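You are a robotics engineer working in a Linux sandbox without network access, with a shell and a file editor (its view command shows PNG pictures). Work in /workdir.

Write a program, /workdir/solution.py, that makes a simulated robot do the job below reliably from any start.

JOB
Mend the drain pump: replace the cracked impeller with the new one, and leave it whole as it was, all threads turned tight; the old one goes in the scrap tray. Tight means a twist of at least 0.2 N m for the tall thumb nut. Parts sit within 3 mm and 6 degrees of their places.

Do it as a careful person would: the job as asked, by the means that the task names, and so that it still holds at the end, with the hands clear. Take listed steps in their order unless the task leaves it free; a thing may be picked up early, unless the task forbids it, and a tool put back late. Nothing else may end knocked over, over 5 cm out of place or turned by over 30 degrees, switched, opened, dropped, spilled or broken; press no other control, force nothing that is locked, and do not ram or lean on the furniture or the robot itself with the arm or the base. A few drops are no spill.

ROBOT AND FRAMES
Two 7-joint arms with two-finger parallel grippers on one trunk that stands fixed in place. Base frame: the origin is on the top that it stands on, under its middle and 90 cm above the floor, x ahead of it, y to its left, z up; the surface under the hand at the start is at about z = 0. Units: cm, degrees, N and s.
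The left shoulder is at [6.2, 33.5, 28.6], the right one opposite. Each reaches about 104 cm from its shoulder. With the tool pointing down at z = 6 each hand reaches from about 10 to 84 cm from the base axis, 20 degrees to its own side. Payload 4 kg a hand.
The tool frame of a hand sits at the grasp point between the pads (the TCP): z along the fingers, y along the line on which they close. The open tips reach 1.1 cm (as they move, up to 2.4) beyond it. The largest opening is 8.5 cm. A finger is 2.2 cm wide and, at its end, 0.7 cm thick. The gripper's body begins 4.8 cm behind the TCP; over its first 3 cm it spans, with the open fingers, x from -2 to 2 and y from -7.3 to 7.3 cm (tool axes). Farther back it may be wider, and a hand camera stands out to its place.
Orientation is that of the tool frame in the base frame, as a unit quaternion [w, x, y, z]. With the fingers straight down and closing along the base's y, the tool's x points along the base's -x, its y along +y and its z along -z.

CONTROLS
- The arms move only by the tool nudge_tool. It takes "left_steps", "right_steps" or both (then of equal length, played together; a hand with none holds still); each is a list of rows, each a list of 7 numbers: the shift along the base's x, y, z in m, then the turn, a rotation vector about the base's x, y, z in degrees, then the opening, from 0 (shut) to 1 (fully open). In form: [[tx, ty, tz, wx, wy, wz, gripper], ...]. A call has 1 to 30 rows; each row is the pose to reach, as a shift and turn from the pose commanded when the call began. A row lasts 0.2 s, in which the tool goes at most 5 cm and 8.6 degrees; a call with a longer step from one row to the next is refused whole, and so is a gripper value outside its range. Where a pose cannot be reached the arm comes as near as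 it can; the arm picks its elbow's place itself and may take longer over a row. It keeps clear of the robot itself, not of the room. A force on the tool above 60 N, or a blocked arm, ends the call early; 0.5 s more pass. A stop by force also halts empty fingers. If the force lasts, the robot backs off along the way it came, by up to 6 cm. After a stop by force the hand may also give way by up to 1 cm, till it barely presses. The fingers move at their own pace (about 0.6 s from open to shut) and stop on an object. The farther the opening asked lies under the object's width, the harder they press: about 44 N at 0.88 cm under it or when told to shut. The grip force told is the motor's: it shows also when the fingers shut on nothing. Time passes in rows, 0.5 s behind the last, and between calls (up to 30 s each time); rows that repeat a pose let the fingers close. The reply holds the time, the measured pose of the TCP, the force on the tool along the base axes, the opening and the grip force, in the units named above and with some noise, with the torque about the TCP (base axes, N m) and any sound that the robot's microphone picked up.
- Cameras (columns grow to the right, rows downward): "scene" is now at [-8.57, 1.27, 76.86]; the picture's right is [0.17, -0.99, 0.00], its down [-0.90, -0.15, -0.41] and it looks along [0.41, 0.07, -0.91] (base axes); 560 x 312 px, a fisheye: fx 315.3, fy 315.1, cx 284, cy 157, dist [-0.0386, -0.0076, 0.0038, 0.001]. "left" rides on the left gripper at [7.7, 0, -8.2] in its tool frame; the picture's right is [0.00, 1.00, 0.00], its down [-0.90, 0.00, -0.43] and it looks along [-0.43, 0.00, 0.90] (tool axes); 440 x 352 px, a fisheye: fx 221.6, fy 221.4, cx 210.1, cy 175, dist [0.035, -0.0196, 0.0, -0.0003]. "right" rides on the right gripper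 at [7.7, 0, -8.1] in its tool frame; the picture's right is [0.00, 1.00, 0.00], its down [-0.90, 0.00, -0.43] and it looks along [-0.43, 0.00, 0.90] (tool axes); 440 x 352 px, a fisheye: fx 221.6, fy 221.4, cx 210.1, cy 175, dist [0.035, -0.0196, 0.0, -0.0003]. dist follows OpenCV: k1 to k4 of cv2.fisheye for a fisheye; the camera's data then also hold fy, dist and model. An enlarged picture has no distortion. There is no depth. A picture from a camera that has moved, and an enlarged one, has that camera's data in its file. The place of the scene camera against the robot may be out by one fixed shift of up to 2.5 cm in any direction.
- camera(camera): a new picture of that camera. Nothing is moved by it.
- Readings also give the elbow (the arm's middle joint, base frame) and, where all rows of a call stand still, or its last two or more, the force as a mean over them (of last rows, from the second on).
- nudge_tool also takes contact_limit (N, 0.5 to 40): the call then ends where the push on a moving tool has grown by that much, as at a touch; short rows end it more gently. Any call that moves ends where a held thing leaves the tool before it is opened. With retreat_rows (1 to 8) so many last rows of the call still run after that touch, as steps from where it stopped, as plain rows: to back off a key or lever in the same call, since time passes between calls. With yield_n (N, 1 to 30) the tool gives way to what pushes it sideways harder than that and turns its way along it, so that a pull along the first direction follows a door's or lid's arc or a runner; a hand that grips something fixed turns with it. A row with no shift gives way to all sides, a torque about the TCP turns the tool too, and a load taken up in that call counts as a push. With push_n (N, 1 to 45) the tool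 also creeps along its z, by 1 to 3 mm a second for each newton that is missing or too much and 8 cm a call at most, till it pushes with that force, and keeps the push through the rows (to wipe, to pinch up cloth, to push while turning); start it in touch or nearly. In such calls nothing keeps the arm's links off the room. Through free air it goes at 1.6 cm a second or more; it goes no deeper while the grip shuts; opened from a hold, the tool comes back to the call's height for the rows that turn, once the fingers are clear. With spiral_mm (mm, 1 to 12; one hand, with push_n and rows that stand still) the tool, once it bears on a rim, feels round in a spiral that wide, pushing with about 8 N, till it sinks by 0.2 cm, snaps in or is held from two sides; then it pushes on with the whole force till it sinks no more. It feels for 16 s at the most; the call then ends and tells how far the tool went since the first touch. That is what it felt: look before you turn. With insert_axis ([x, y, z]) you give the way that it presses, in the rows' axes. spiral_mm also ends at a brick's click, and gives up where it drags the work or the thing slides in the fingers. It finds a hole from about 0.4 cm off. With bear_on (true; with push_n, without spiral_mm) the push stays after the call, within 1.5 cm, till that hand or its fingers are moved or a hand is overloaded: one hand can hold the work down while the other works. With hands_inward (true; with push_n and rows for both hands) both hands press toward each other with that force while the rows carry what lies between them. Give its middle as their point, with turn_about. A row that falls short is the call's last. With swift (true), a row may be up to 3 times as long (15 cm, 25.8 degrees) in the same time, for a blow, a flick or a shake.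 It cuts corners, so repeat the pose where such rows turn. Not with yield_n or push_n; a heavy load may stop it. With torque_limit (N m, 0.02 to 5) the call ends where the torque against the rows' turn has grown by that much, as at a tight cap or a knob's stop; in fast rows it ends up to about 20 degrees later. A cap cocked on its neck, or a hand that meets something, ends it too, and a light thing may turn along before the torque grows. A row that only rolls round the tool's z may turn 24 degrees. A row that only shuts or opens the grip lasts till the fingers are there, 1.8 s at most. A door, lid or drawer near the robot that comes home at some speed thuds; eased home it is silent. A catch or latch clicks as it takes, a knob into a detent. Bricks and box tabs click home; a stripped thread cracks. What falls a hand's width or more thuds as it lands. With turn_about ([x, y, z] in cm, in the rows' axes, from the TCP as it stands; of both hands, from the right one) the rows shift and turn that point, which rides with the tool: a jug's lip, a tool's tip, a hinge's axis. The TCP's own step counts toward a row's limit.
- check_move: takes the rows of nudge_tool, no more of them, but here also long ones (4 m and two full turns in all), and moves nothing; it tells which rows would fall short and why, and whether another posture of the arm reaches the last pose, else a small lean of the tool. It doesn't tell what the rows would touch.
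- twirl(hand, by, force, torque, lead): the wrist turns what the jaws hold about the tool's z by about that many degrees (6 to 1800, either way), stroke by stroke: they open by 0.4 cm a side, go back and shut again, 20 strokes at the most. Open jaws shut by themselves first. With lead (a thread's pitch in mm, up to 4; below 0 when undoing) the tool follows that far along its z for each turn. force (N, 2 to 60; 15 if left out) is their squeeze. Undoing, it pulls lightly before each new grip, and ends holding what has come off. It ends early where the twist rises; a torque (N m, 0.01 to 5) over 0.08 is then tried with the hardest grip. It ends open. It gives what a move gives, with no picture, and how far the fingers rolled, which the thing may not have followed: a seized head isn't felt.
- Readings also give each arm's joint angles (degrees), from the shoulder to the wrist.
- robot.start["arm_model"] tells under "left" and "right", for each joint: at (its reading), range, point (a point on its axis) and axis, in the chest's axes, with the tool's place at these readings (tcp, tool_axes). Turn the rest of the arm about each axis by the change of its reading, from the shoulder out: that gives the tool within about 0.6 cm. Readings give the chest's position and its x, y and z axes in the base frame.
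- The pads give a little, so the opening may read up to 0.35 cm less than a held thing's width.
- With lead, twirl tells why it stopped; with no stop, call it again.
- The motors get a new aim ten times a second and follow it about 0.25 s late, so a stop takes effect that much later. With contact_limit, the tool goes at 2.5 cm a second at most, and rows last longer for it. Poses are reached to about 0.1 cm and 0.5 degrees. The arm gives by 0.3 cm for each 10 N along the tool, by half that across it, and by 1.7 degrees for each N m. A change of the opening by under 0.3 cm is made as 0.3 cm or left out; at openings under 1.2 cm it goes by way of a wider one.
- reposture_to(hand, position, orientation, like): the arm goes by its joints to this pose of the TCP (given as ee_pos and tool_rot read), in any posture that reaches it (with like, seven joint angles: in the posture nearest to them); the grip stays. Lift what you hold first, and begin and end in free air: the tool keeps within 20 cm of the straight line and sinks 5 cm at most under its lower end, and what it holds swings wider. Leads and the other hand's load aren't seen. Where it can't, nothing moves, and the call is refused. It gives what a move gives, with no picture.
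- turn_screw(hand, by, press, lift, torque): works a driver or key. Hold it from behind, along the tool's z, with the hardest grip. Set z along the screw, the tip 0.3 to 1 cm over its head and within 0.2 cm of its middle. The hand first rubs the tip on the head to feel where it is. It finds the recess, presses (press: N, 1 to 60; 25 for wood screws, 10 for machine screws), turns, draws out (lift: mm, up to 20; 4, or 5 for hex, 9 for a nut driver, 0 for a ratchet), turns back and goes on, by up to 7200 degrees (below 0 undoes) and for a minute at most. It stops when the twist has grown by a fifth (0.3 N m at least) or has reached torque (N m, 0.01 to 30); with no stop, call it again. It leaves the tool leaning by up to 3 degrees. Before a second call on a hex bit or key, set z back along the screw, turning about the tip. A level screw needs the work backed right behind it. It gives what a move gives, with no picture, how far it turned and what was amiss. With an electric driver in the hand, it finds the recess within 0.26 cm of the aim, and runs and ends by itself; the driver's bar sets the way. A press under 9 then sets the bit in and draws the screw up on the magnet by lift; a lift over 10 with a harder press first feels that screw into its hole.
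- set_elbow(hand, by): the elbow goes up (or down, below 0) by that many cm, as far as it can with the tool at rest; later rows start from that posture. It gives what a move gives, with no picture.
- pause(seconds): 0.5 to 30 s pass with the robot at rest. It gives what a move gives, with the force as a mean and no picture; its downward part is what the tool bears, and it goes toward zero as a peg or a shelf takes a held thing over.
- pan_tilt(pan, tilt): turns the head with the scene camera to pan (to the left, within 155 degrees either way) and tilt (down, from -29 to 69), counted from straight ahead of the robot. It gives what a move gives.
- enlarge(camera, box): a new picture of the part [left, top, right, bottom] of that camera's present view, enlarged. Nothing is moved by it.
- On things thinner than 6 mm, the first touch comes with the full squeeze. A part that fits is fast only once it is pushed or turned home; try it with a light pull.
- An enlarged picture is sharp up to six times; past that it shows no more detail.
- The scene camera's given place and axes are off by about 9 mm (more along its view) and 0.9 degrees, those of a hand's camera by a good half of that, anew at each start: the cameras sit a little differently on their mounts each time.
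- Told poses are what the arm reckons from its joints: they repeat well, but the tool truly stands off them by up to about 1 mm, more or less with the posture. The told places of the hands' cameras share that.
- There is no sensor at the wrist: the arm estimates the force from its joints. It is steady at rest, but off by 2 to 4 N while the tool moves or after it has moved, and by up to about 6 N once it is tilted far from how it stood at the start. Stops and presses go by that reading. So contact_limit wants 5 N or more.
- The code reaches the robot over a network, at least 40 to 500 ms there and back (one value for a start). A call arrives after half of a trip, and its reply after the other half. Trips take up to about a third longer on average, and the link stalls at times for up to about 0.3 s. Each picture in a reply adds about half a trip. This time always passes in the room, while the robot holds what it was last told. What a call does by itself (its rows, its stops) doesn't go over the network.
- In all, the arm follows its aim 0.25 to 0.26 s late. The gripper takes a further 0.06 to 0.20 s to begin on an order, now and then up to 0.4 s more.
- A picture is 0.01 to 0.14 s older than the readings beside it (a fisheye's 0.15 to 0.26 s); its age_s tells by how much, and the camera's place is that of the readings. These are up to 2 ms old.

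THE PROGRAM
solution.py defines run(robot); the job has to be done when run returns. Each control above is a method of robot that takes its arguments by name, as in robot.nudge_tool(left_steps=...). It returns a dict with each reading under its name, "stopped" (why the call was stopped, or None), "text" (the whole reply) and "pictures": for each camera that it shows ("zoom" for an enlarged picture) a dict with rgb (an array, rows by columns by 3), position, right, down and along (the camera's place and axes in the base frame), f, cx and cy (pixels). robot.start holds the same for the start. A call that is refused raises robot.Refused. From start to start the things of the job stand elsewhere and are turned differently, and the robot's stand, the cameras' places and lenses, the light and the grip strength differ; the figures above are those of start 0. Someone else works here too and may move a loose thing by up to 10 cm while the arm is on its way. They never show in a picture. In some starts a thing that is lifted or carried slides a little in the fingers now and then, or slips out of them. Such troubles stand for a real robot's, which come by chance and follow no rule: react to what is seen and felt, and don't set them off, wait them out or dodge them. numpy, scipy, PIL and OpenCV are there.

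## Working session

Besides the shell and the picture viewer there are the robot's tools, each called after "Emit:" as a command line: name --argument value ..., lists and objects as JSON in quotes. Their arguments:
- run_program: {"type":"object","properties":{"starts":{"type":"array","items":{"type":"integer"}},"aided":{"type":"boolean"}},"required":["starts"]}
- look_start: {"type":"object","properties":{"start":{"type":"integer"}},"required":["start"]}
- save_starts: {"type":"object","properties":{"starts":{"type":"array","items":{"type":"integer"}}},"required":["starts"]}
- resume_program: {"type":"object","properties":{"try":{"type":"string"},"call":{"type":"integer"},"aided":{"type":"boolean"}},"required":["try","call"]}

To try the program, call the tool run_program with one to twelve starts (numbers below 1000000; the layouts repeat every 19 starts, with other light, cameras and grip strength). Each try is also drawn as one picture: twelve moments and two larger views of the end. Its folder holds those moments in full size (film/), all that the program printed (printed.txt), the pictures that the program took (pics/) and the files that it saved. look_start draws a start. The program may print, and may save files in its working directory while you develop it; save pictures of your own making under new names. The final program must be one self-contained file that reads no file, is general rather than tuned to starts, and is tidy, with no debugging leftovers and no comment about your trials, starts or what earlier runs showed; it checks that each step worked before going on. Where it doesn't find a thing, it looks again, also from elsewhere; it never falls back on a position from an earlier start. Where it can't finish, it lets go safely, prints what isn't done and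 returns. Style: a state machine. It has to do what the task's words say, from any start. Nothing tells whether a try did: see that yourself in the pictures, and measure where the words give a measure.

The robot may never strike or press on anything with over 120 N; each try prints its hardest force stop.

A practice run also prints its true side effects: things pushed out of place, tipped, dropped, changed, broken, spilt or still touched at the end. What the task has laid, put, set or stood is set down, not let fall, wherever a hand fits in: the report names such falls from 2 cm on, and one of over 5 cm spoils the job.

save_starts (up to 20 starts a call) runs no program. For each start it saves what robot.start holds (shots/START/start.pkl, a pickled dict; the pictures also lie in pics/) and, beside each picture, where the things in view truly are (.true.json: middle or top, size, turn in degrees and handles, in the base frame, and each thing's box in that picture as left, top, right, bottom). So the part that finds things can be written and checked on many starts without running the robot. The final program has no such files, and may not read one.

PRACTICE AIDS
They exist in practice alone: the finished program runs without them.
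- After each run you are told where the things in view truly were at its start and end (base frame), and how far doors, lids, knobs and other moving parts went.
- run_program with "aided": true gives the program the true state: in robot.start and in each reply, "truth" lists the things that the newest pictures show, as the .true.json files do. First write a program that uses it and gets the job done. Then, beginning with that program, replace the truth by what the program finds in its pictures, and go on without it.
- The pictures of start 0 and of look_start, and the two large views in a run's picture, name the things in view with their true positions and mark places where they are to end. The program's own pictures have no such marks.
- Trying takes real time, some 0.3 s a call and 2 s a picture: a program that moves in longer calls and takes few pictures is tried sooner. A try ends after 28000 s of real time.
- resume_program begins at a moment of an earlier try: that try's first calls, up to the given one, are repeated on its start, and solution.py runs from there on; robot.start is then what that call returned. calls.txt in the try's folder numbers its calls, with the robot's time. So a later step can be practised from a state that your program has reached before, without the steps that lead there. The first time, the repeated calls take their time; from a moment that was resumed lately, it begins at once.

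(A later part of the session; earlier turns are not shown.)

```bash
cd /workdir; cat dev/view0.py; cat dev/t1.py; cat tools/lib0.py; cat tools/mont.py
```

```text
from models import *
import pickle
np.set_printoptions(precision=3,suppress=True,linewidth=170)
MOUNT=np.eye(4); MOUNT[:3,:3]=np.array([[0,1,0],[-.9025,0,-.4307],[-.4307,0,.9025]]).T; MOUNT[:3,3]=[7.76,0,-8.14]
class View:
    def __init__(s,pic,w=8.5):
        s.pic=pic; s.told=np.eye(4); s.told[:3,:3]=Rotation.from_matrix(np.c_[pic['right'],pic['down'],pic['along']]).as_matrix(); s.told[:3,3]=pic['position']
        s.tool=s.told@inv(MOUNT); s.w=w; s.rgb=pic['rgb']
        s.img=cv2.GaussianBlur(np.sqrt(pic['rgb'].astype(np.float32)+4)*16,(0,0),0.8)
    def project(s,P,fix):
        Q=apply(inv(s.told@fix),P); pic=s.pic
        if pic.get('model')=='fisheye':
            r=np.hypot(Q[...,0],Q[...,1])+1e-9; th=np.arctan2(r,Q[...,2]); d=th*np.polyval([*pic['dist'][::-1],1],th*th)/r
        else: d=1/Q[...,2]
        return Q[...,:2]*d[...,None]*[pic['f'],pic.get('fy',pic['f'])]+[pic['cx'],pic['cy']]
def outline(view,fix,solids,T,others,step):
    eye=(view.told@fix)[:3,3]; pts=[];tan=[];own=[]
    for so in solids:
        F=T@so.at
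        for p,t in so.edges(apply(inv(F),eye),step):
            pts.append(apply(F,p)); tan.append(t@F[:3,:3].T); own+= [so.paint]*len(p)
    pts=np.vstack(pts); tan=np.vstack(tan); own=np.array(own)
    idx=np.arange(len(pts))
    side=unit(np.cross(tan,pts-eye)); scene=[(solids,T),*others,(hand(view.w),view.tool)]
    d=[cast(scene,eye,pts+s*0.02*side-eye) for s in (1,-1)]
    (d1,p1),(d2,p2)=d; tol=0.25/np.linalg.norm(pts-eye,axis=1)
    a=(p1==own)&(abs(d1-1)<tol)&(d2>1-tol/5); b=(p2==own)&(abs(d2-1)<tol)&(d1>1-tol/5)
    keep=(a|b)&(p1!=p2)&(p1!=HAND)&(p2!=HAND)
    out=np.where(a[:,None],-side,side); beyond=np.where(a,p2,p1)
    uv=view.project(pts,fix); h,w=view.rgb.shape[:2]; keep&=(uv>4).all(1)&(uv<[w-5,h-5]).all(1)
    return pts[keep],tan[keep],out[keep],own[keep],beyond[keep],idx[keep]
def load(f,w=8.5):
    r=pickle.load(open(f,'rb')); v=View(list(r['pictures'].values())[0],w); v.truth=r.get('truth',[]); v.name=f; return v
def draw(view,fix,scene,scale=1.5,step=0.12):
    im=cv2.resize(view.rgb[:,:,::-1].copy(),None,fx=scale,fy=scale,interpolation=cv2.INTER_CUBIC)
    for i,(so,T) in enumerate(scene):
        p=outline(view,fix,so,T,scene[:i]+scene[i+1:],step)[0]
        for u,v in (view.project(p,fix)+0.5)*scale-0.5: cv2.circle(im,(int(u*16),int(v*16)),12,(0,255,0),-1,cv2.LINE_AA,4)
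    return im
def measure(view,uv,n,reach):
    s=np.arange(-reach-1,reach+1.01,0.5); t=np.c_[-n[:,1],n[:,0]]
    prof=0
    for k in (-1.5,0,1.5):
        g=(uv[:,None]+s[None,:,None]*n[:,None]+k*t[:,None]).astype(np.float32)
        prof=prof+cv2.remap(view.img,g[...,0],g[...,1],cv2.INTER_LINEAR,borderMode=cv2.BORDER_REPLICATE)/3
    g=np.linalg.norm(prof[:,2:]-prof[:,:-2],axis=2); s=s[1:-1]
    sc=np.sqrt(g)*np.exp(-0.5*(s/reach)**2)
    pk=np.zeros_like(g,bool); pk[:,1:-1]=(g[:,1:-1]>=g[:,:-2])&(g[:,1:-1]>=g[:,2:])
    i=np.clip((sc*pk).argmax(1),1,len(s)-2); j=np.arange(len(i)); a,b,c=g[j,i-1],g[j,i],g[j,i+1]
    off=s[i]+0.25*(a-c)/np.minimum(a-2*b+c,-1e-6)
    return off,np.where(pk[j,i],np.clip((b-3)/10,0,1),0)
from view0 import *
M=build(P0); C=pose((28.5,11,0.9))
def pump(M,C): return [(M['motor'],C),(M['housing'],C@pose((0,0,6.2)))]+[(M['nut'],C@s@pose((0,0,6.7))) for s in M['studs']]
vs=[load(f'../runs/{f}.pkl') for f in ['003_start0/c1','003_start0/c2','004_start0/o0','004_start0/o1']]
fix=np.eye(4)
from scipy.optimize import least_squares
x=np.zeros(6)
for reach in (30,20,12,8,5,3):
    fix=pose(x[:3],x[3:]); obs=[]
    sc=pump(M,C)
    for v in vs:
        for i,(so,T) in enumerate(sc):
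            p,t,o,*_=outline(v,fix,so,T,sc[:i]+sc[i+1:],0.2)
            if not len(p): continue
            uv=v.project(p,fix); tt=unit(v.project(p+0.01*t,fix)-uv); n=np.c_[tt[:,1],-tt[:,0]]
            off,w=measure(v,uv,n,reach); obs.append((v,p,uv+off[:,None]*n,n,w))
    def res(x):
        f=pose(x[:3],x[3:]); return np.concatenate([((v.project(p,f)-q)*n).sum(1)*w for v,p,q,n,w in obs])
    x=least_squares(res,x,loss='cauchy',f_scale=reach/3).x; print(x,np.median(abs(res(x))))
fix=pose(x[:3],x[3:])
ims=[draw(v,fix,pump(M,C),1.6) for v in vs]
cv2.imwrite('../v/m1.png',np.vstack([np.hstack(ims[:2]),np.hstack(ims[2:])]))
import numpy as np, json, pickle, cv2
from PIL import Image
from scipy.spatial.transform import Rotation as Rot
import builtins,time
_log=open('log.txt','a')
def print(*a): builtins.print(*a,file=_log,flush=True)
np.set_printoptions(precision=3,suppress=True,linewidth=160)
DOWN=Rot.from_quat([0,1,0,0])
def q2R(q): return Rot.from_quat([q[1],q[2],q[3],q[0]])
def yawR(y): return Rot.from_euler('z',y,degrees=True)*DOWN
class Arm:
    def __init__(s,robot,side):
        s.robot=robot; s.side=side; s.r=robot.start; s.sync(s.r); s.g=min(1,s.r[side+'_gripper_width']/8.5)
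    def sync(s,r):
        s.r=r; s.p=np.array(r[s.side+'_ee_pos'],float); s.R=q2R(r[s.side+'_tool_rot'])
    @property
    def mp(s): return np.array(s.r[s.side+'_ee_pos'])
    @property
    def mR(s): return q2R(s.r[s.side+'_tool_rot'])
    def info(s,tag=''):
        r=s.r;k=s.side+'_'
        print(tag,'t',r['clock'],'p',r[k+'ee_pos'],'rv',(s.mR*DOWN.inv()).as_rotvec(degrees=True),'F',r[k+'wrist_force'],'T',r[k+'ft_torque'],'w',r[k+'gripper_width'],r[k+'finger_force'],'J',r[k+'joint angles'],'stop',r['stopped'])
        known=('clock','left_','right_','chest','head ','right joints','left joints')
        for l in r['text'].split('\n'):
            if not l.startswith(known): print('    >',l)
    def move(s,p=None,R=None,g=None,step=4.0,astep=8.0,hold=0,**kw):
        p=s.p if p is None else np.array(p,float); R=s.R if R is None else R; g=s.g if g is None else g
        d=p-s.p; rv=(R*s.R.inv()).as_rotvec(degrees=True)
        n=max(1,int(np.ceil(max(np.linalg.norm(d)/step,np.linalg.norm(rv)/astep))))
        if n+hold>30:
            s.move(s.p+d/2,Rot.from_rotvec(rv/2,degrees=True)*s.R,g,step,astep,**kw); return s.move(p,R,g,step,astep,hold,**kw)
        rows=[[*(d*i/n/100),*(rv*i/n),g] for i in range(1,n+1)]
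        rows+= [rows[-1]]*hold
        r=s.robot.nudge_tool(**{s.side+'_steps':[[float(x) for x in w] for w in rows]},**kw)
        s.r=r; s.g=g
        if r['stopped'] or 'push_n' in kw: s.sync(r)
        else: s.p=p; s.R=R
        return r
def save(r,name):
    for c,p in r['pictures'].items():
        Image.fromarray(p['rgb']).save(f'{name}.png')
    pickle.dump(r,open(name+'.pkl','wb'))
def project(pic,P):
    P=np.atleast_2d(P)-pic['position']; x=P@pic['right']; y=P@pic['down']; z=P@pic['along']
    if pic.get('model')=='fisheye':
        r=np.hypot(x,y)+1e-12; th=np.arctan2(r,z); k=pic['dist']; d=th*(1+k[0]*th**2+k[1]*th**4+k[2]*th**6+k[3]*th**8)
        return np.c_[pic['cx']+pic['f']*d*x/r,pic['cy']+pic['fy']*d*y/r]
    return np.c_[pic['cx']+pic['f']*x/z,pic['cy']+pic['f']*y/z]
def zoom_at(robot,arm,P,half,name=None,cam=None):
    pic=dict(robot.start['pictures'][arm.side]) if arm.side in robot.start['pictures'] else None
    if pic is None: pic=dict(f=221.6,fy=221.4,cx=210.1,cy=175.,dist=[0.035,-0.0196,0,-0.0003],model='fisheye')
    M=arm.mR.as_matrix()
    pic.update(position=arm.mp+M@[7.7,0,-8.15],right=M@[0,1,0],down=M@[-.9025,0,-.4307],along=M@[-.4307,0,.9025])
    u,v=project(pic,np.array(P,float))[0]
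    u=np.clip(u,half,440-half); v=np.clip(v,half,352-half)
    r=robot.enlarge(camera=arm.side,box=[int(u-half),int(v-half),int(u+half),int(v+half)])
    if name: save(r,name)
    return r
def truth(r,name):
    return [t for t in r.get('truth',[]) if t['name']==name]

def tr(r,*names):
    for t in r.get('truth',[]):
        if any(n in t['name'] for n in names): print('      ',t['name'],t.get('centre'),t.get('yaw'),t.get('tilt'))
def roll(a,deg,g=None,pre=None,**kw):
    return a.move(R=Rot.from_euler('z',deg,degrees=True)*a.R,astep=23.9,**kw)
def rows(a,rs,**kw):
    """rs: list of (dx,dy,dz cm, yaw deg, g) relative to the commanded pose"""
    r=a.robot.nudge_tool(**{a.side+'_steps':[[float(x/100),float(y/100),float(z/100),0.,0.,float(w),float(g)] for x,y,z,w,g in rs]},**kw)
    a.r=r; a.g=rs[-1][4]
    if r['stopped'] or 'push_n' in kw: a.sync(r)
    else: a.p=a.p+np.array(rs[-1][:3]); a.R=Rot.from_euler('z',rs[-1][3],degrees=True)*a.R
    return r
import sys
from PIL import Image, ImageDraw
out=sys.argv[1]; cols=int(sys.argv[2]); sz=int(sys.argv[3]); fs=sys.argv[4:]
rows=(len(fs)+cols-1)//cols
M=Image.new('RGB',(cols*sz,rows*sz))
for i,f in enumerate(fs):
    im=Image.open(f).convert('RGB'); s=sz/max(im.size); im=im.resize((int(im.width*s),int(im.height*s)),Image.LANCZOS)
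    ImageDraw.Draw(im).text((3,3),f.split('/')[-1] if len(set(x.split('/')[1] for x in fs if '/' in x))<2 else f[5:],fill=(255,255,0))
    M.paste(im,((i%cols)*sz,(i//cols)*sz))
M.save(out)
```

```bash
cd /workdir; cat tools/e5.py; ls runs/007_start0 runs/005_start1 runs/004_start0 shots/0; cat shots/0/pics/*scene*.true.json | head -c 3500
```

```text
def G(w): return min(1,max(0,w/8.5))
def near(r,name,P):
    ts=truth(r,name)
    if not ts: return None
    return np.array(min(ts,key=lambda t:np.hypot(*(np.array(t['centre'])[:2]-P[:2])))['centre'])
def yaw_to(a,y):
    while abs(y-a.yaw)>0.01:
        d=np.clip(y-a.yaw,-170,170); a.yaw+=d; a.move(R=yawR(a.yaw),astep=23.9)
def go(a,p,y=None,g=None,**kw):
    if y is not None: yaw_to(a,y)
    return a.move(p,yawR(a.yaw),g,**kw)
def snap(robot,a,P,half,name,*names):
    r=zoom_at(robot,a,P,half,name); print(name); tr(r,*names); return r
def setdown(a,xy,z,wopen):
    go(a,[*xy,z+0.6]); go(a,[*xy,z-0.4],step=0.15,contact_limit=5); a.info(f'setdown exp {z:.2f}')
    go(a,[*xy,a.mp[2]+0.02],hold=1); a.move(g=G(wopen)); a.info('opened')
def run(robot):
    a=Arm(robot,'right'); a.yaw=0
    go(a,[32,2,30]); r=robot.camera(camera='right')
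    C=np.array(truth(r,'pump motor')[0]['centre'])*[1,1,0]
    I=np.array(truth(r,'new impeller')[0]['centre'])*[1,1,0]
    S=np.array(truth(r,'scrap')[0]['top'])*[1,1,0]
    nuts=[np.array(t['centre'])*[1,1,0] for t in truth(r,'tall thumb nut')]
    parks=[C+[8,-16,0],C+[0,-16,0],C+[-8,-16,0]]; HP=C+[8.5,-27,0]; CP=C+[-9,-24,0]
    Z=np.array([0,0,1.])
    OPEN=0.40; SHUT=0.15
    for n,N in enumerate(nuts):
        go(a,N+20*Z,-180,G(4)); go(a,N+16.5*Z,-270,hold=1); snap(robot,a,N+11*Z,55,f'nut{n}_above')
        go(a,N+13.3*Z,step=2)
        for k in range(9):
            rows(a,[(0,0,0,0,SHUT)]+[(0,0,0,23.5*i,SHUT) for i in range(1,15)]); z0=a.mp[2]; a.yaw=59
            if k>=5:
                rows(a,[(0,0,0.2,0,SHUT),(0,0,0.4,0,SHUT),(0,0,0.4,0,SHUT)]); a.info(f'pull {k} {a.mp[2]-z0:.2f}')
                if a.mp[2]-z0>0.15: break
                rows(a,[(0,0,-0.4,0,SHUT)])
            rows(a,[(0,0,0.09,0,OPEN)]+[(0,0,0.09,-23.5*i,OPEN) for i in range(1,15)])
        go(a,N+20*Z,hold=1); r=snap(robot,a,a.mp-3.5*Z,55,f'nut{n}_held0','nut')
        go(a,parks[n]+20*Z,0); go(a,parks[n]+9*Z,hold=1); r=snap(robot,a,a.mp-3.5*Z,55,f'nut{n}_held1','nut')
        setdown(a,parks[n][:2],13.3-7.6+0.9,4.0)
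        go(a,parks[n]+11*Z,hold=1); snap(robot,a,parks[n]+3.5*Z,55,f'nut{n}_parked','nut','motor'); go(a,parks[n]+20*Z)
    go(a,C+20*Z,0,G(4.5),hold=1); snap(robot,a,C+9*Z,85,'hous_above')
    go(a,C+14.0*Z,step=2); a.move(g=0.1); a.info('housing'); snap(robot,a,C+9*Z,110,'hous_grasp','housing')
    go(a,C+16*Z,step=0.5,contact_limit=15); a.info('lift'); go(a,C+21*Z,hold=1); snap(robot,a,a.mp-5*Z,110,'hous_held0','housing','motor','cap')
    go(a,HP+21*Z); go(a,HP+10*Z,hold=1); snap(robot,a,a.mp-5*Z,110,'hous_held1','housing')
    setdown(a,HP[:2],14-7.1+0.9,4.5)
    go(a,HP+14*Z,hold=1); snap(robot,a,HP+3*Z,85,'hous_parked','housing'); go(a,HP+22*Z); save(robot.camera(camera='right'),'wide1')
    go(a,C+22*Z); go(a,C+16*Z,g=G(3.2),hold=1); snap(robot,a,C+8*Z,85,'cap_above0'); go(a,C+16*Z,-90,hold=1); snap(robot,a,C+8*Z,85,'cap_above1'); go(a,C+16*Z,0)
    go(a,C+11.75*Z,step=2); a.move(g=0.0); a.info('cap'); snap(robot,a,C+9*Z,55,'cap_grasp','cap')
    for j in range(6):
        go(a,a.p+0.3*Z,hold=1); a.info('cap pull'); tr(a.r,'cap','motor','cracked')
    go(a,C+18*Z,hold=1); snap(robot,a,a.mp-2*Z,45,'cap_held0','cap','motor','cracked')
    go(a,CP+18*Z); go(a,CP+6*Z,hold=1); snap(robot,a,a.mp-2*Z,45,'cap_held1','cap')
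    setdown(a,CP[:2],11.75-9.1+0.9,3.2)
    go(a,CP+7*Z,hold=1); snap(robot,a,CP+1.5*Z,45,'cap_parked','cap'); go(a,CP+18*Z)
    go(a,C+18*Z,g=G(6.3)); go(a,C+14*Z,hold=1); snap(robot,a,C+8*Z,55,'old_above')
    go(a,C+9.85*Z,step=2); a.move(g=G(3.5)); a.info('old'); snap(robot,a,C+8*Z,65,'old_grasp','cracked')
    for j in range(4):
        go(a,a.p+0.4*Z,hold=1); a.info('old pull'); tr(a.r,'motor','cracked')
    go(a,C+17*Z,hold=1); snap(robot,a,a.mp-2*Z,65,'old_held0','cracked','motor')
    go(a,S+17*Z); go(a,S+9*Z,hold=1); a.info('tray'); save(robot.camera(camera='right'),'wide2')
    setdown(a,S[:2],9.85-7.3+1.3,5.8)
    go(a,S+12*Z,hold=1); snap(robot,a,S+2*Z,85,'old_tray','cracked','scrap'); go(a,S+18*Z)
    go(a,C+18*Z); go(a,C+15*Z,hold=1); snap(robot,a,C+8*Z,85,'bare0'); go(a,C+13*Z,-90,hold=1); snap(robot,a,C+8*Z,45,'bare1'); go(a,C+18*Z,0)
    go(a,I+18*Z,g=G(6.3)); go(a,I+8*Z,hold=1); r=snap(robot,a,I+2*Z,55,'new_above','new')
    I=near(r,'new impeller',I)*[1,1,0]
    go(a,I+8*Z); go(a,I+3.45*Z,step=2); a.move(g=G(3.5)); a.info('new'); snap(robot,a,I+2*Z,65,'new_grasp','new')
    go(a,I+8*Z,hold=1); snap(robot,a,a.mp-2*Z,65,'new_held0','new'); go(a,I+18*Z); go(a,C+18*Z); 
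    def align(name,tag,T,z,half=65):
        go(a,[*a.p[:2],z],hold=2); r=snap(robot,a,a.mp-3*Z,half,tag,name,'motor'); c=near(r,name,a.mp); d=(T-c)*[1,1,0]; print('align',d)
        go(a,a.p+d,hold=2)
    align('new impeller','new_held1',C,13.2)
    go(a,[*a.p[:2],9.5],step=0.2,contact_limit=6); a.info('new in exp 9.85'); snap(robot,a,C+8*Z,65,'new_in','new','motor')
    go(a,a.mp); a.move(g=G(6.3)); go(a,C+14*Z,hold=1); snap(robot,a,C+8*Z,55,'new_on','new','motor'); go(a,C+18*Z,g=G(3.2))
    go(a,CP+18*Z); go(a,CP+7*Z,hold=1); r=snap(robot,a,CP+1.5*Z,45,'cap_parked2','cap'); CP=near(r,'shaft cap',CP)*[1,1,0]
    go(a,CP+7*Z); go(a,CP+3.55*Z,step=2); a.move(g=0); a.info('cap'); go(a,CP+18*Z); go(a,C+18*Z)
    align('shaft cap','cap_held2',C,13.2,45)
    go(a,[*a.p[:2],11.5],step=0.2,contact_limit=6); a.info('cap touch exp 11.75'); tr(a.r,'cap')
    for j in range(7):
        go(a,a.p-0.2*Z,hold=1); a.info('cap push'); tr(a.r,'cap')
        if a.r['right_wrist_force'][2]>28: break
    go(a,a.mp); a.move(g=G(3.2)); go(a,C+15*Z,hold=1); snap(robot,a,C+9*Z,45,'cap_on','cap','new','motor'); go(a,C+21*Z,g=G(4.5))
    go(a,HP+21*Z); go(a,HP+14*Z,hold=1); r=snap(robot,a,HP+3*Z,85,'hous_parked2','housing'); HP=near(r,'pump housing',HP)*[1,1,0]-[0.07,0,0]
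    go(a,HP+14*Z); go(a,HP+7.8*Z,step=2); a.move(g=0.1); go(a,HP+21*Z); go(a,C+21*Z)
    align('pump housing','hous_held2',C+[0.07,0,0],18.5,110)
    go(a,[*a.p[:2],15.6],hold=1); snap(robot,a,a.mp-5*Z,110,'hous_held3','housing')
    go(a,[*a.p[:2],13.6],step=0.2,contact_limit=6); a.info('hous in exp 14.0'); snap(robot,a,a.mp-5*Z,110,'hous_in','housing')
    go(a,a.mp); a.move(g=G(4.5)); go(a,C+20*Z,hold=1); snap(robot,a,C+9*Z,85,'hous_on','housing','motor')
    n=1; N=nuts[n]
    go(a,parks[n]+20*Z,g=G(4)); go(a,parks[n]+11*Z,hold=1); r=snap(robot,a,parks[n]+3.5*Z,55,'nut_parked2','nut'); P=near(r,'tall thumb nut',parks[n])*[1,1,0]
    go(a,P+11*Z); go(a,P+6.6*Z,step=2); a.move(g=SHUT); go(a,P+20*Z); go(a,N+20*Z,59)
    align('tall thumb nut','nut_held2',N,15.3,55)
    go(a,[*a.p[:2],13.3],step=0.15,contact_limit=5); a.info('nut touch'); snap(robot,a,a.mp-3.5*Z,55,'nut_touch','nut')
    go(a,a.mp-0.15*Z)
    for k in range(9):
        r=rows(a,[(0,0,0,0,SHUT)]+[(0,0,0,-23.5*i,SHUT) for i in range(1,15)],torque_limit=0.3); a.info(f'in {k}'); tr(r,'nut','motor')
        if r['stopped']: break
        z0=a.mp[2]
        rows(a,[(0,0,0.2,0,SHUT),(0,0,0.4,0,SHUT),(0,0,0.4,0,SHUT)]); a.info(f'pull {k} {a.mp[2]-z0:.2f}')
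        rows(a,[(0,0,-0.49,0,SHUT),(0,0,-0.49,0,OPEN)]+[(0,0,-0.49,23.5*i,OPEN) for i in range(1,15)])
    snap(robot,a,a.mp-3.5*Z,55,'nut_tight','nut')
runs/004_start0:
calls.txt
film
film.png
n0.pkl
n0.png
n1.pkl
n1.png
n2.pkl
n2.png
n3.pkl
n3.png
n4.pkl
n4.png
o0.pkl
o0.png
o1.pkl
o1.png
o2.pkl
o2.png
pics
printed.txt
solution.py

runs/005_start1:
calls.txt
film
film.png
i0.pkl
i0.png
p0.pkl
p0.png
p1.pkl
p1.png
p2.pkl
p2.png
pics
printed.txt
scene.pkl
scene.png
solution.py
wide.pkl
wide.png

runs/007_start0:
bare0.pkl
bare0.png
bare1.pkl
bare1.png
calls.txt
cap_above0.pkl
cap_above0.png
cap_above1.pkl
cap_above1.png
cap_grasp.pkl
cap_grasp.png
cap_held0.pkl
cap_held0.png
cap_held1.pkl
cap_held1.png
cap_held2.pkl
cap_held2.png
cap_on.pkl
cap_on.png
cap_parked.pkl
cap_parked.png
cap_parked2.pkl
cap_parked2.png
film
film.png
hous_above.pkl
hous_above.png
hous_grasp.pkl
hous_grasp.png
hous_held0.pkl
hous_held0.png
hous_held1.pkl
hous_held1.png
hous_held2.pkl
hous_held2.png
hous_held3.pkl
hous_held3.png
hous_in.pkl
hous_in.png
hous_on.pkl
hous_on.png
hous_parked.pkl
hous_parked.png
hous_parked2.pkl
hous_parked2.png
log.txt
new_above.pkl
new_above.png
new_grasp.pkl
new_grasp.png
new_held0.pkl
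new_held0.png
new_held1.pkl
new_held1.png
new_in.pkl
new_in.png
new_on.pkl
new_on.png
nut0_above.pkl
nut0_above.png
nut0_held0.pkl
nut0_held0.png
nut0_held1.pkl
nut0_held1.png
nut0_parked.pkl
nut0_parked.png
nut1_above.pkl
nut1_above.png
nut1_held0.pkl
nut1_held0.png
nut1_held1.pkl
nut1_held1.png
nut1_parked.pkl
nut1_parked.png
nut2_above.pkl
nut2_above.png
nut2_held0.pkl
nut2_held0.png
nut2_held1.pkl
nut2_held1.png
nut2_parked.pkl
nut2_parked.png
nut_held2.pkl
nut_held2.png
nut_parked2.pkl
nut_parked2.png
nut_tight.pkl
nut_tight.png
nut_touch.pkl
nut_touch.png
old_above.pkl
old_above.png
old_grasp.pkl
old_grasp.png
old_held0.pkl
old_held0.png
old_tray.pkl
old_tray.png
pics
printed.txt
solution.py
wide1.pkl
wide1.png
wide2.pkl
wide2.png

shots/0:
pics
start.pkl
{"time_s": 0.0, "things": [{"name": "pump motor", "centre": [28.5, 11.0, 5.4], "size": [15.0, 13.2, 9.0], "yaw": -90.0, "tilt": 0, "foot_top_z": [0.9, 9.9], "box": [248, 111, 309, 165]}, {"name": "new impeller", "centre": [26.5, -20.0, 1.8], "size": [4.8, 4.8, 1.8], "yaw": -90.0, "tilt": 0, "foot_top_z": [0.9, 2.7], "box": [382, 156, 399, 173]}, {"name": "pump housing", "centre": [28.6, 11.0, 10.4], "size": [11.6, 12.6, 6.6], "yaw": -90.0, "tilt": 0, "foot_top_z": [7.1, 13.7], "box": [259, 114, 299, 153]}, {"name": "shaft cap", "centre": [28.5, 11.0, 9.9], "size": [1.6, 1.6, 1.5], "yaw": -90.0, "tilt": 0, "foot_top_z": [9.1, 10.6]}, {"name": "tall thumb nut", "centre": [33.9, 11.0, 9.9], "size": [2.5, 2.5, 4.6], "yaw": -90.0, "tilt": 0, "foot_top_z": [7.6, 12.2], "box": [276, 100, 285, 116]}, {"name": "tall thumb nut", "centre": [26.2, 15.9, 9.9], "size": [2.5, 2.5, 4.6], "yaw": -90.0, "tilt": 0, "foot_top_z": [7.6, 12.2], "box": [250, 123, 260, 140]}, {"name": "tall thumb nut", "centre": [26.2, 6.1, 9.9], "size":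 [2.5, 2.5, 4.6], "yaw": -90.0, "tilt": 0, "foot_top_z": [7.6, 12.2], "box": [290, 129, 301, 144]}, {"name": "cracked impeller", "centre": [28.5, 11.0, 8.2], "size": [4.8, 4.8, 1.8], "yaw": -90.0, "tilt": 0, "foot_top_z": [7.3, 9.1]}, {"name": "scrap", "top": [23.5, 30.0, 1.3], "size": [11.4, 9.4], "yaw": -90.0}, {"name": "starch trigger", "centre": [40.4, 60.3, 18.1], "handles": [[39.7, 60.2, 17.2]], "moves": "turns", "axis": [0.17, -0.98, 0.0], "pivot": [41.5, 60.5, 20.7], "now": -0.0, "shut_open": [0.0, 20.0]}, {"name": "stain remover trigger", "centre": [56.5, 59.7, 18.1], "handles": [[55.9, 59.5, 17.2]], "moves": "turns", "axis": [0.34, -0.94, 0.0], "pivot": [57.6, 60.1, 20.7], "now": -0.0, "shut_open": [0.0, 20.0]}, {"name": "starch spray bottle", "centre": [43.9, 61.0, 11.6], "size": [8.2, 5.0, 23.2], "yaw": -170.0, "tilt": 0, "foot_top_z": [0.0, 23.2], "box": [108, 28, 156, 97]}, {"name": "iron heat dial", "centre": [57.5, 28.5, 7.9], "handles": [[57.5, 28.5, 8.0]], "moves": "turns", "axis": [0.0, 0.0, -1.0], "pivot": [57.5, 28.5, 7.4], "now": 0.0, "shut_open": [0.0, 270.0], "box": [232, 39, 246, 49]}, {"name": "stain remover spray bottle", "centre": [59.9, 60.9, 11.6], "size": [8.2, 5.0, 23.2], "yaw": -160.0, "tilt": 0, "foot_top_z": [0.0, 23.2], "box": [128, 9, 171, 61]}, {"name": "leaflet", "centre": [54.0, -12.8, 13.7], "size": [42.0, 19.3, 27.4], "yaw": -90.0, "tilt": 0, "foot_top_z": [0.0, 27.4], "box": [297, -3, 468, 119]}, {"name": "blue project board", "centre": [29.5, 11.0, 0.5], "size": [88.0, 29.0, 0.9], "yaw": -90.0, "tilt": 0, "foot_top_z": [0.0, 0.9], "box": [137, 86, 432, 212]}]}
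```

View /workdir/start0/pics/000_scene.png

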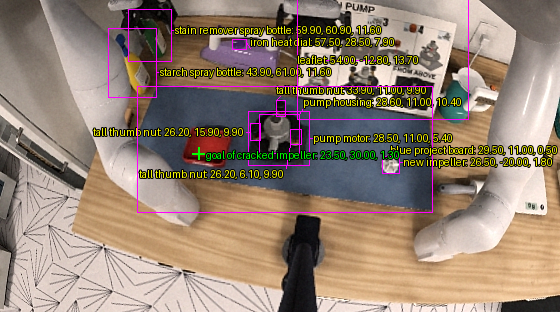

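```bash
cd /workdir; d=runs/007_start0; python3 tools/mont.py v/m1.png 5 360 $d/nut0_above.png $d/nut0_held0.png $d/nut0_held1.png $d/nut0_parked.png $d/hous_above.png $d/hous_grasp.png $d/hous_held0.png $d/hous_parked.png $d/cap_above0.png $d/cap_grasp.png $d/cap_held0.png $d/cap_parked.png $d/old_above.png $d/old_held0.png $d/bare0.png $d/new_above.png $d/new_held1.png $d/cap_held2.png $d/hous_held3.png $d/nut_touch.png
```

```text
(no output)
```

View /workdir/v/m1.png

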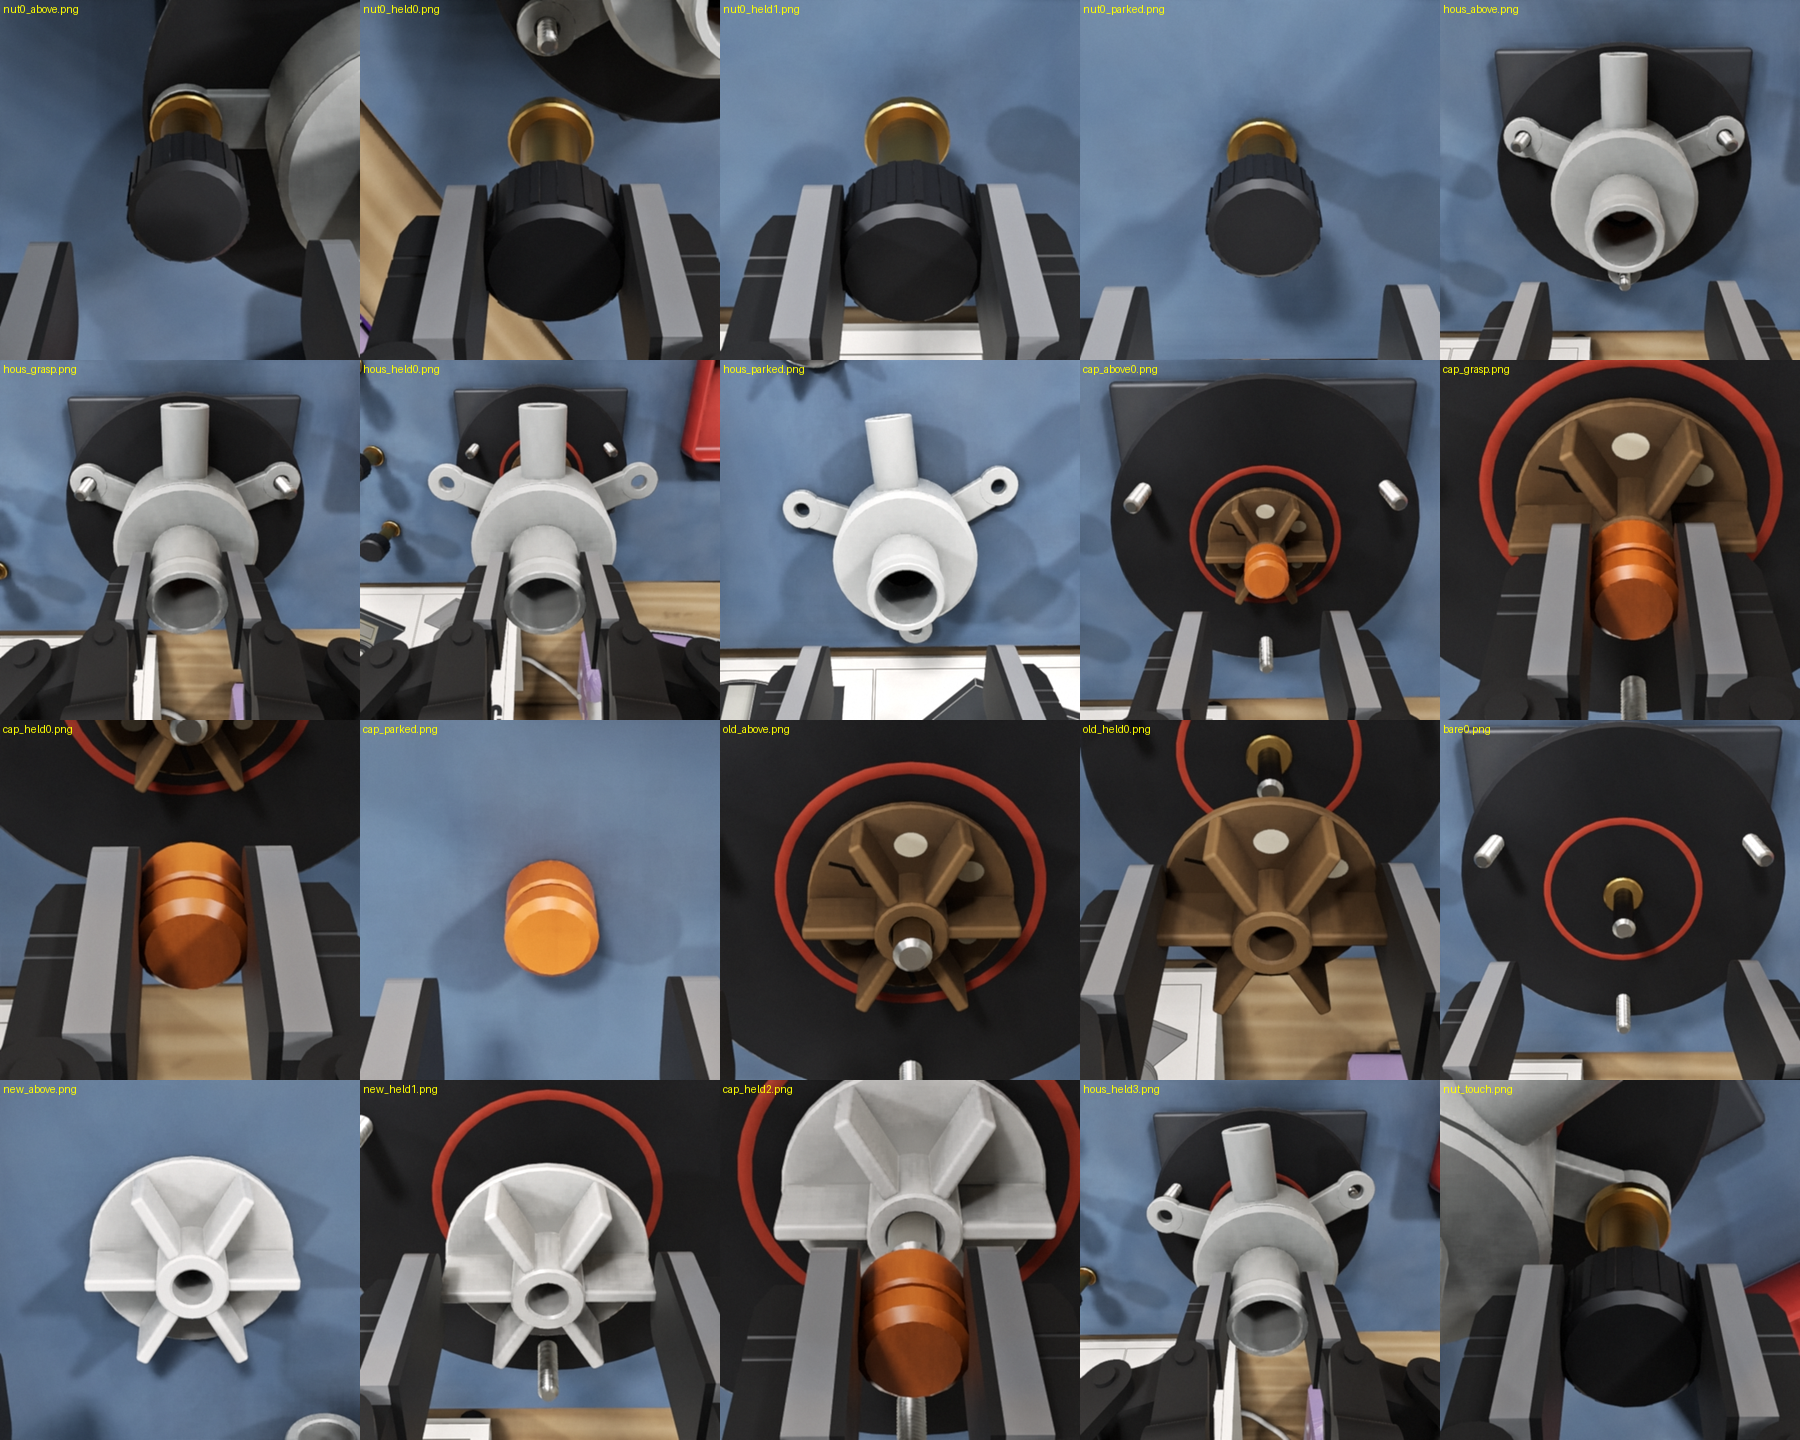

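```bash
cd /workdir; f=""; for k in wide p0 i0; do for s in 1 2 3 5 6 10 14 17; do f="$f runs/005_start$s/$k.png"; done; done; python3 tools/mont.py v/m1.png 8 240 $f
```

```text
(no output)
```

View /workdir/v/m1.png

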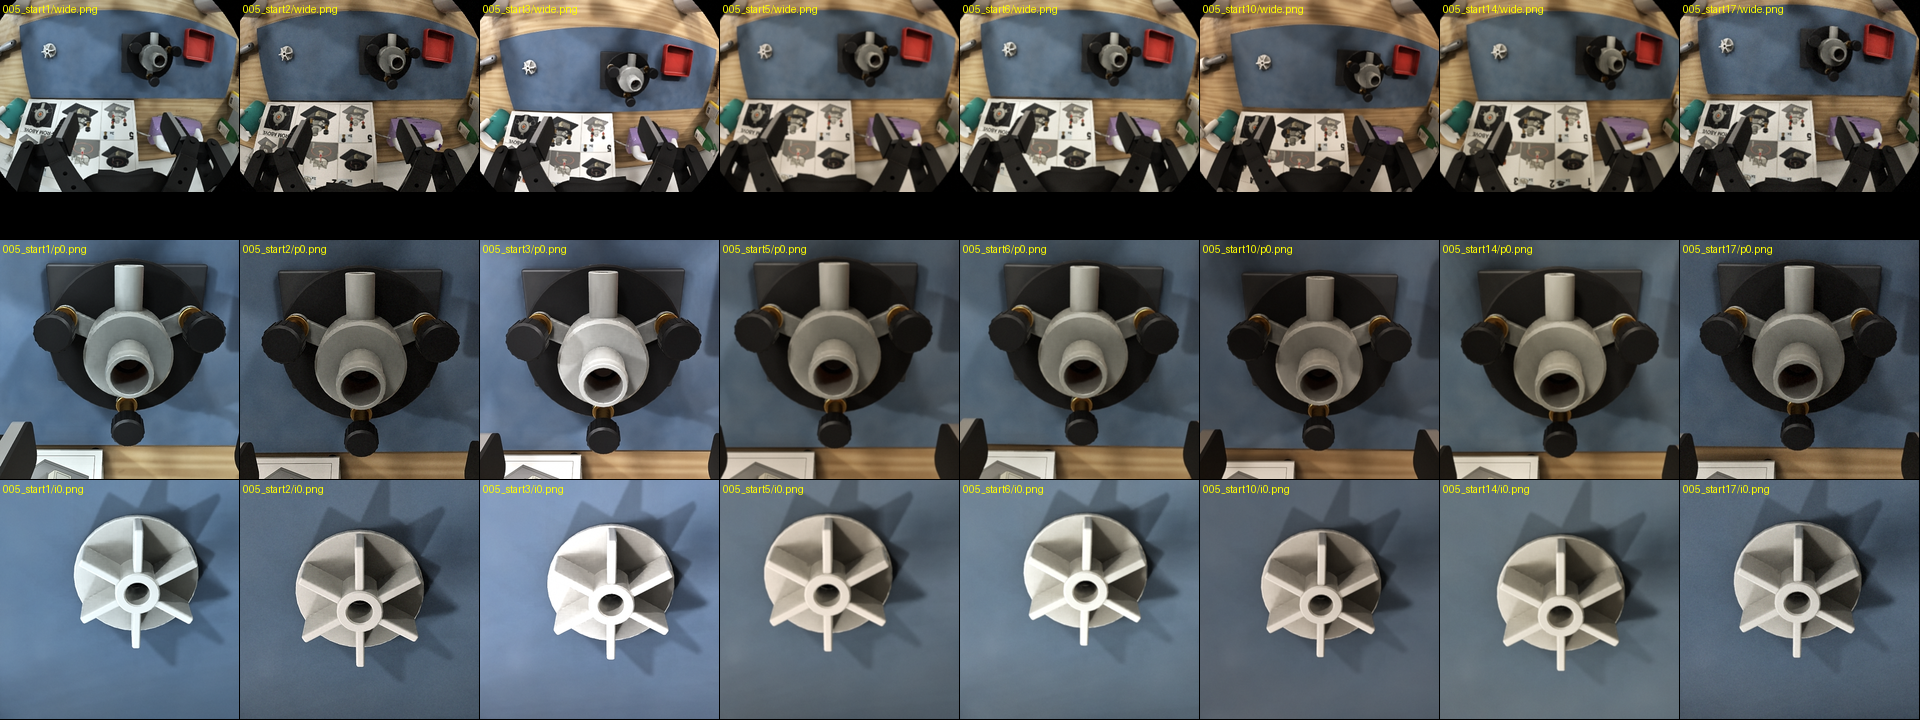

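```bash
cd /workdir; python3 tools/mont.py v/m1.png 3 600 runs/004_start0/o0.png runs/004_start0/o1.png runs/004_start0/o2.png runs/004_start0/n2.png runs/007_start17/hous_held1.png runs/007_start17/hous_parked.png
```

```text
(no output)
```

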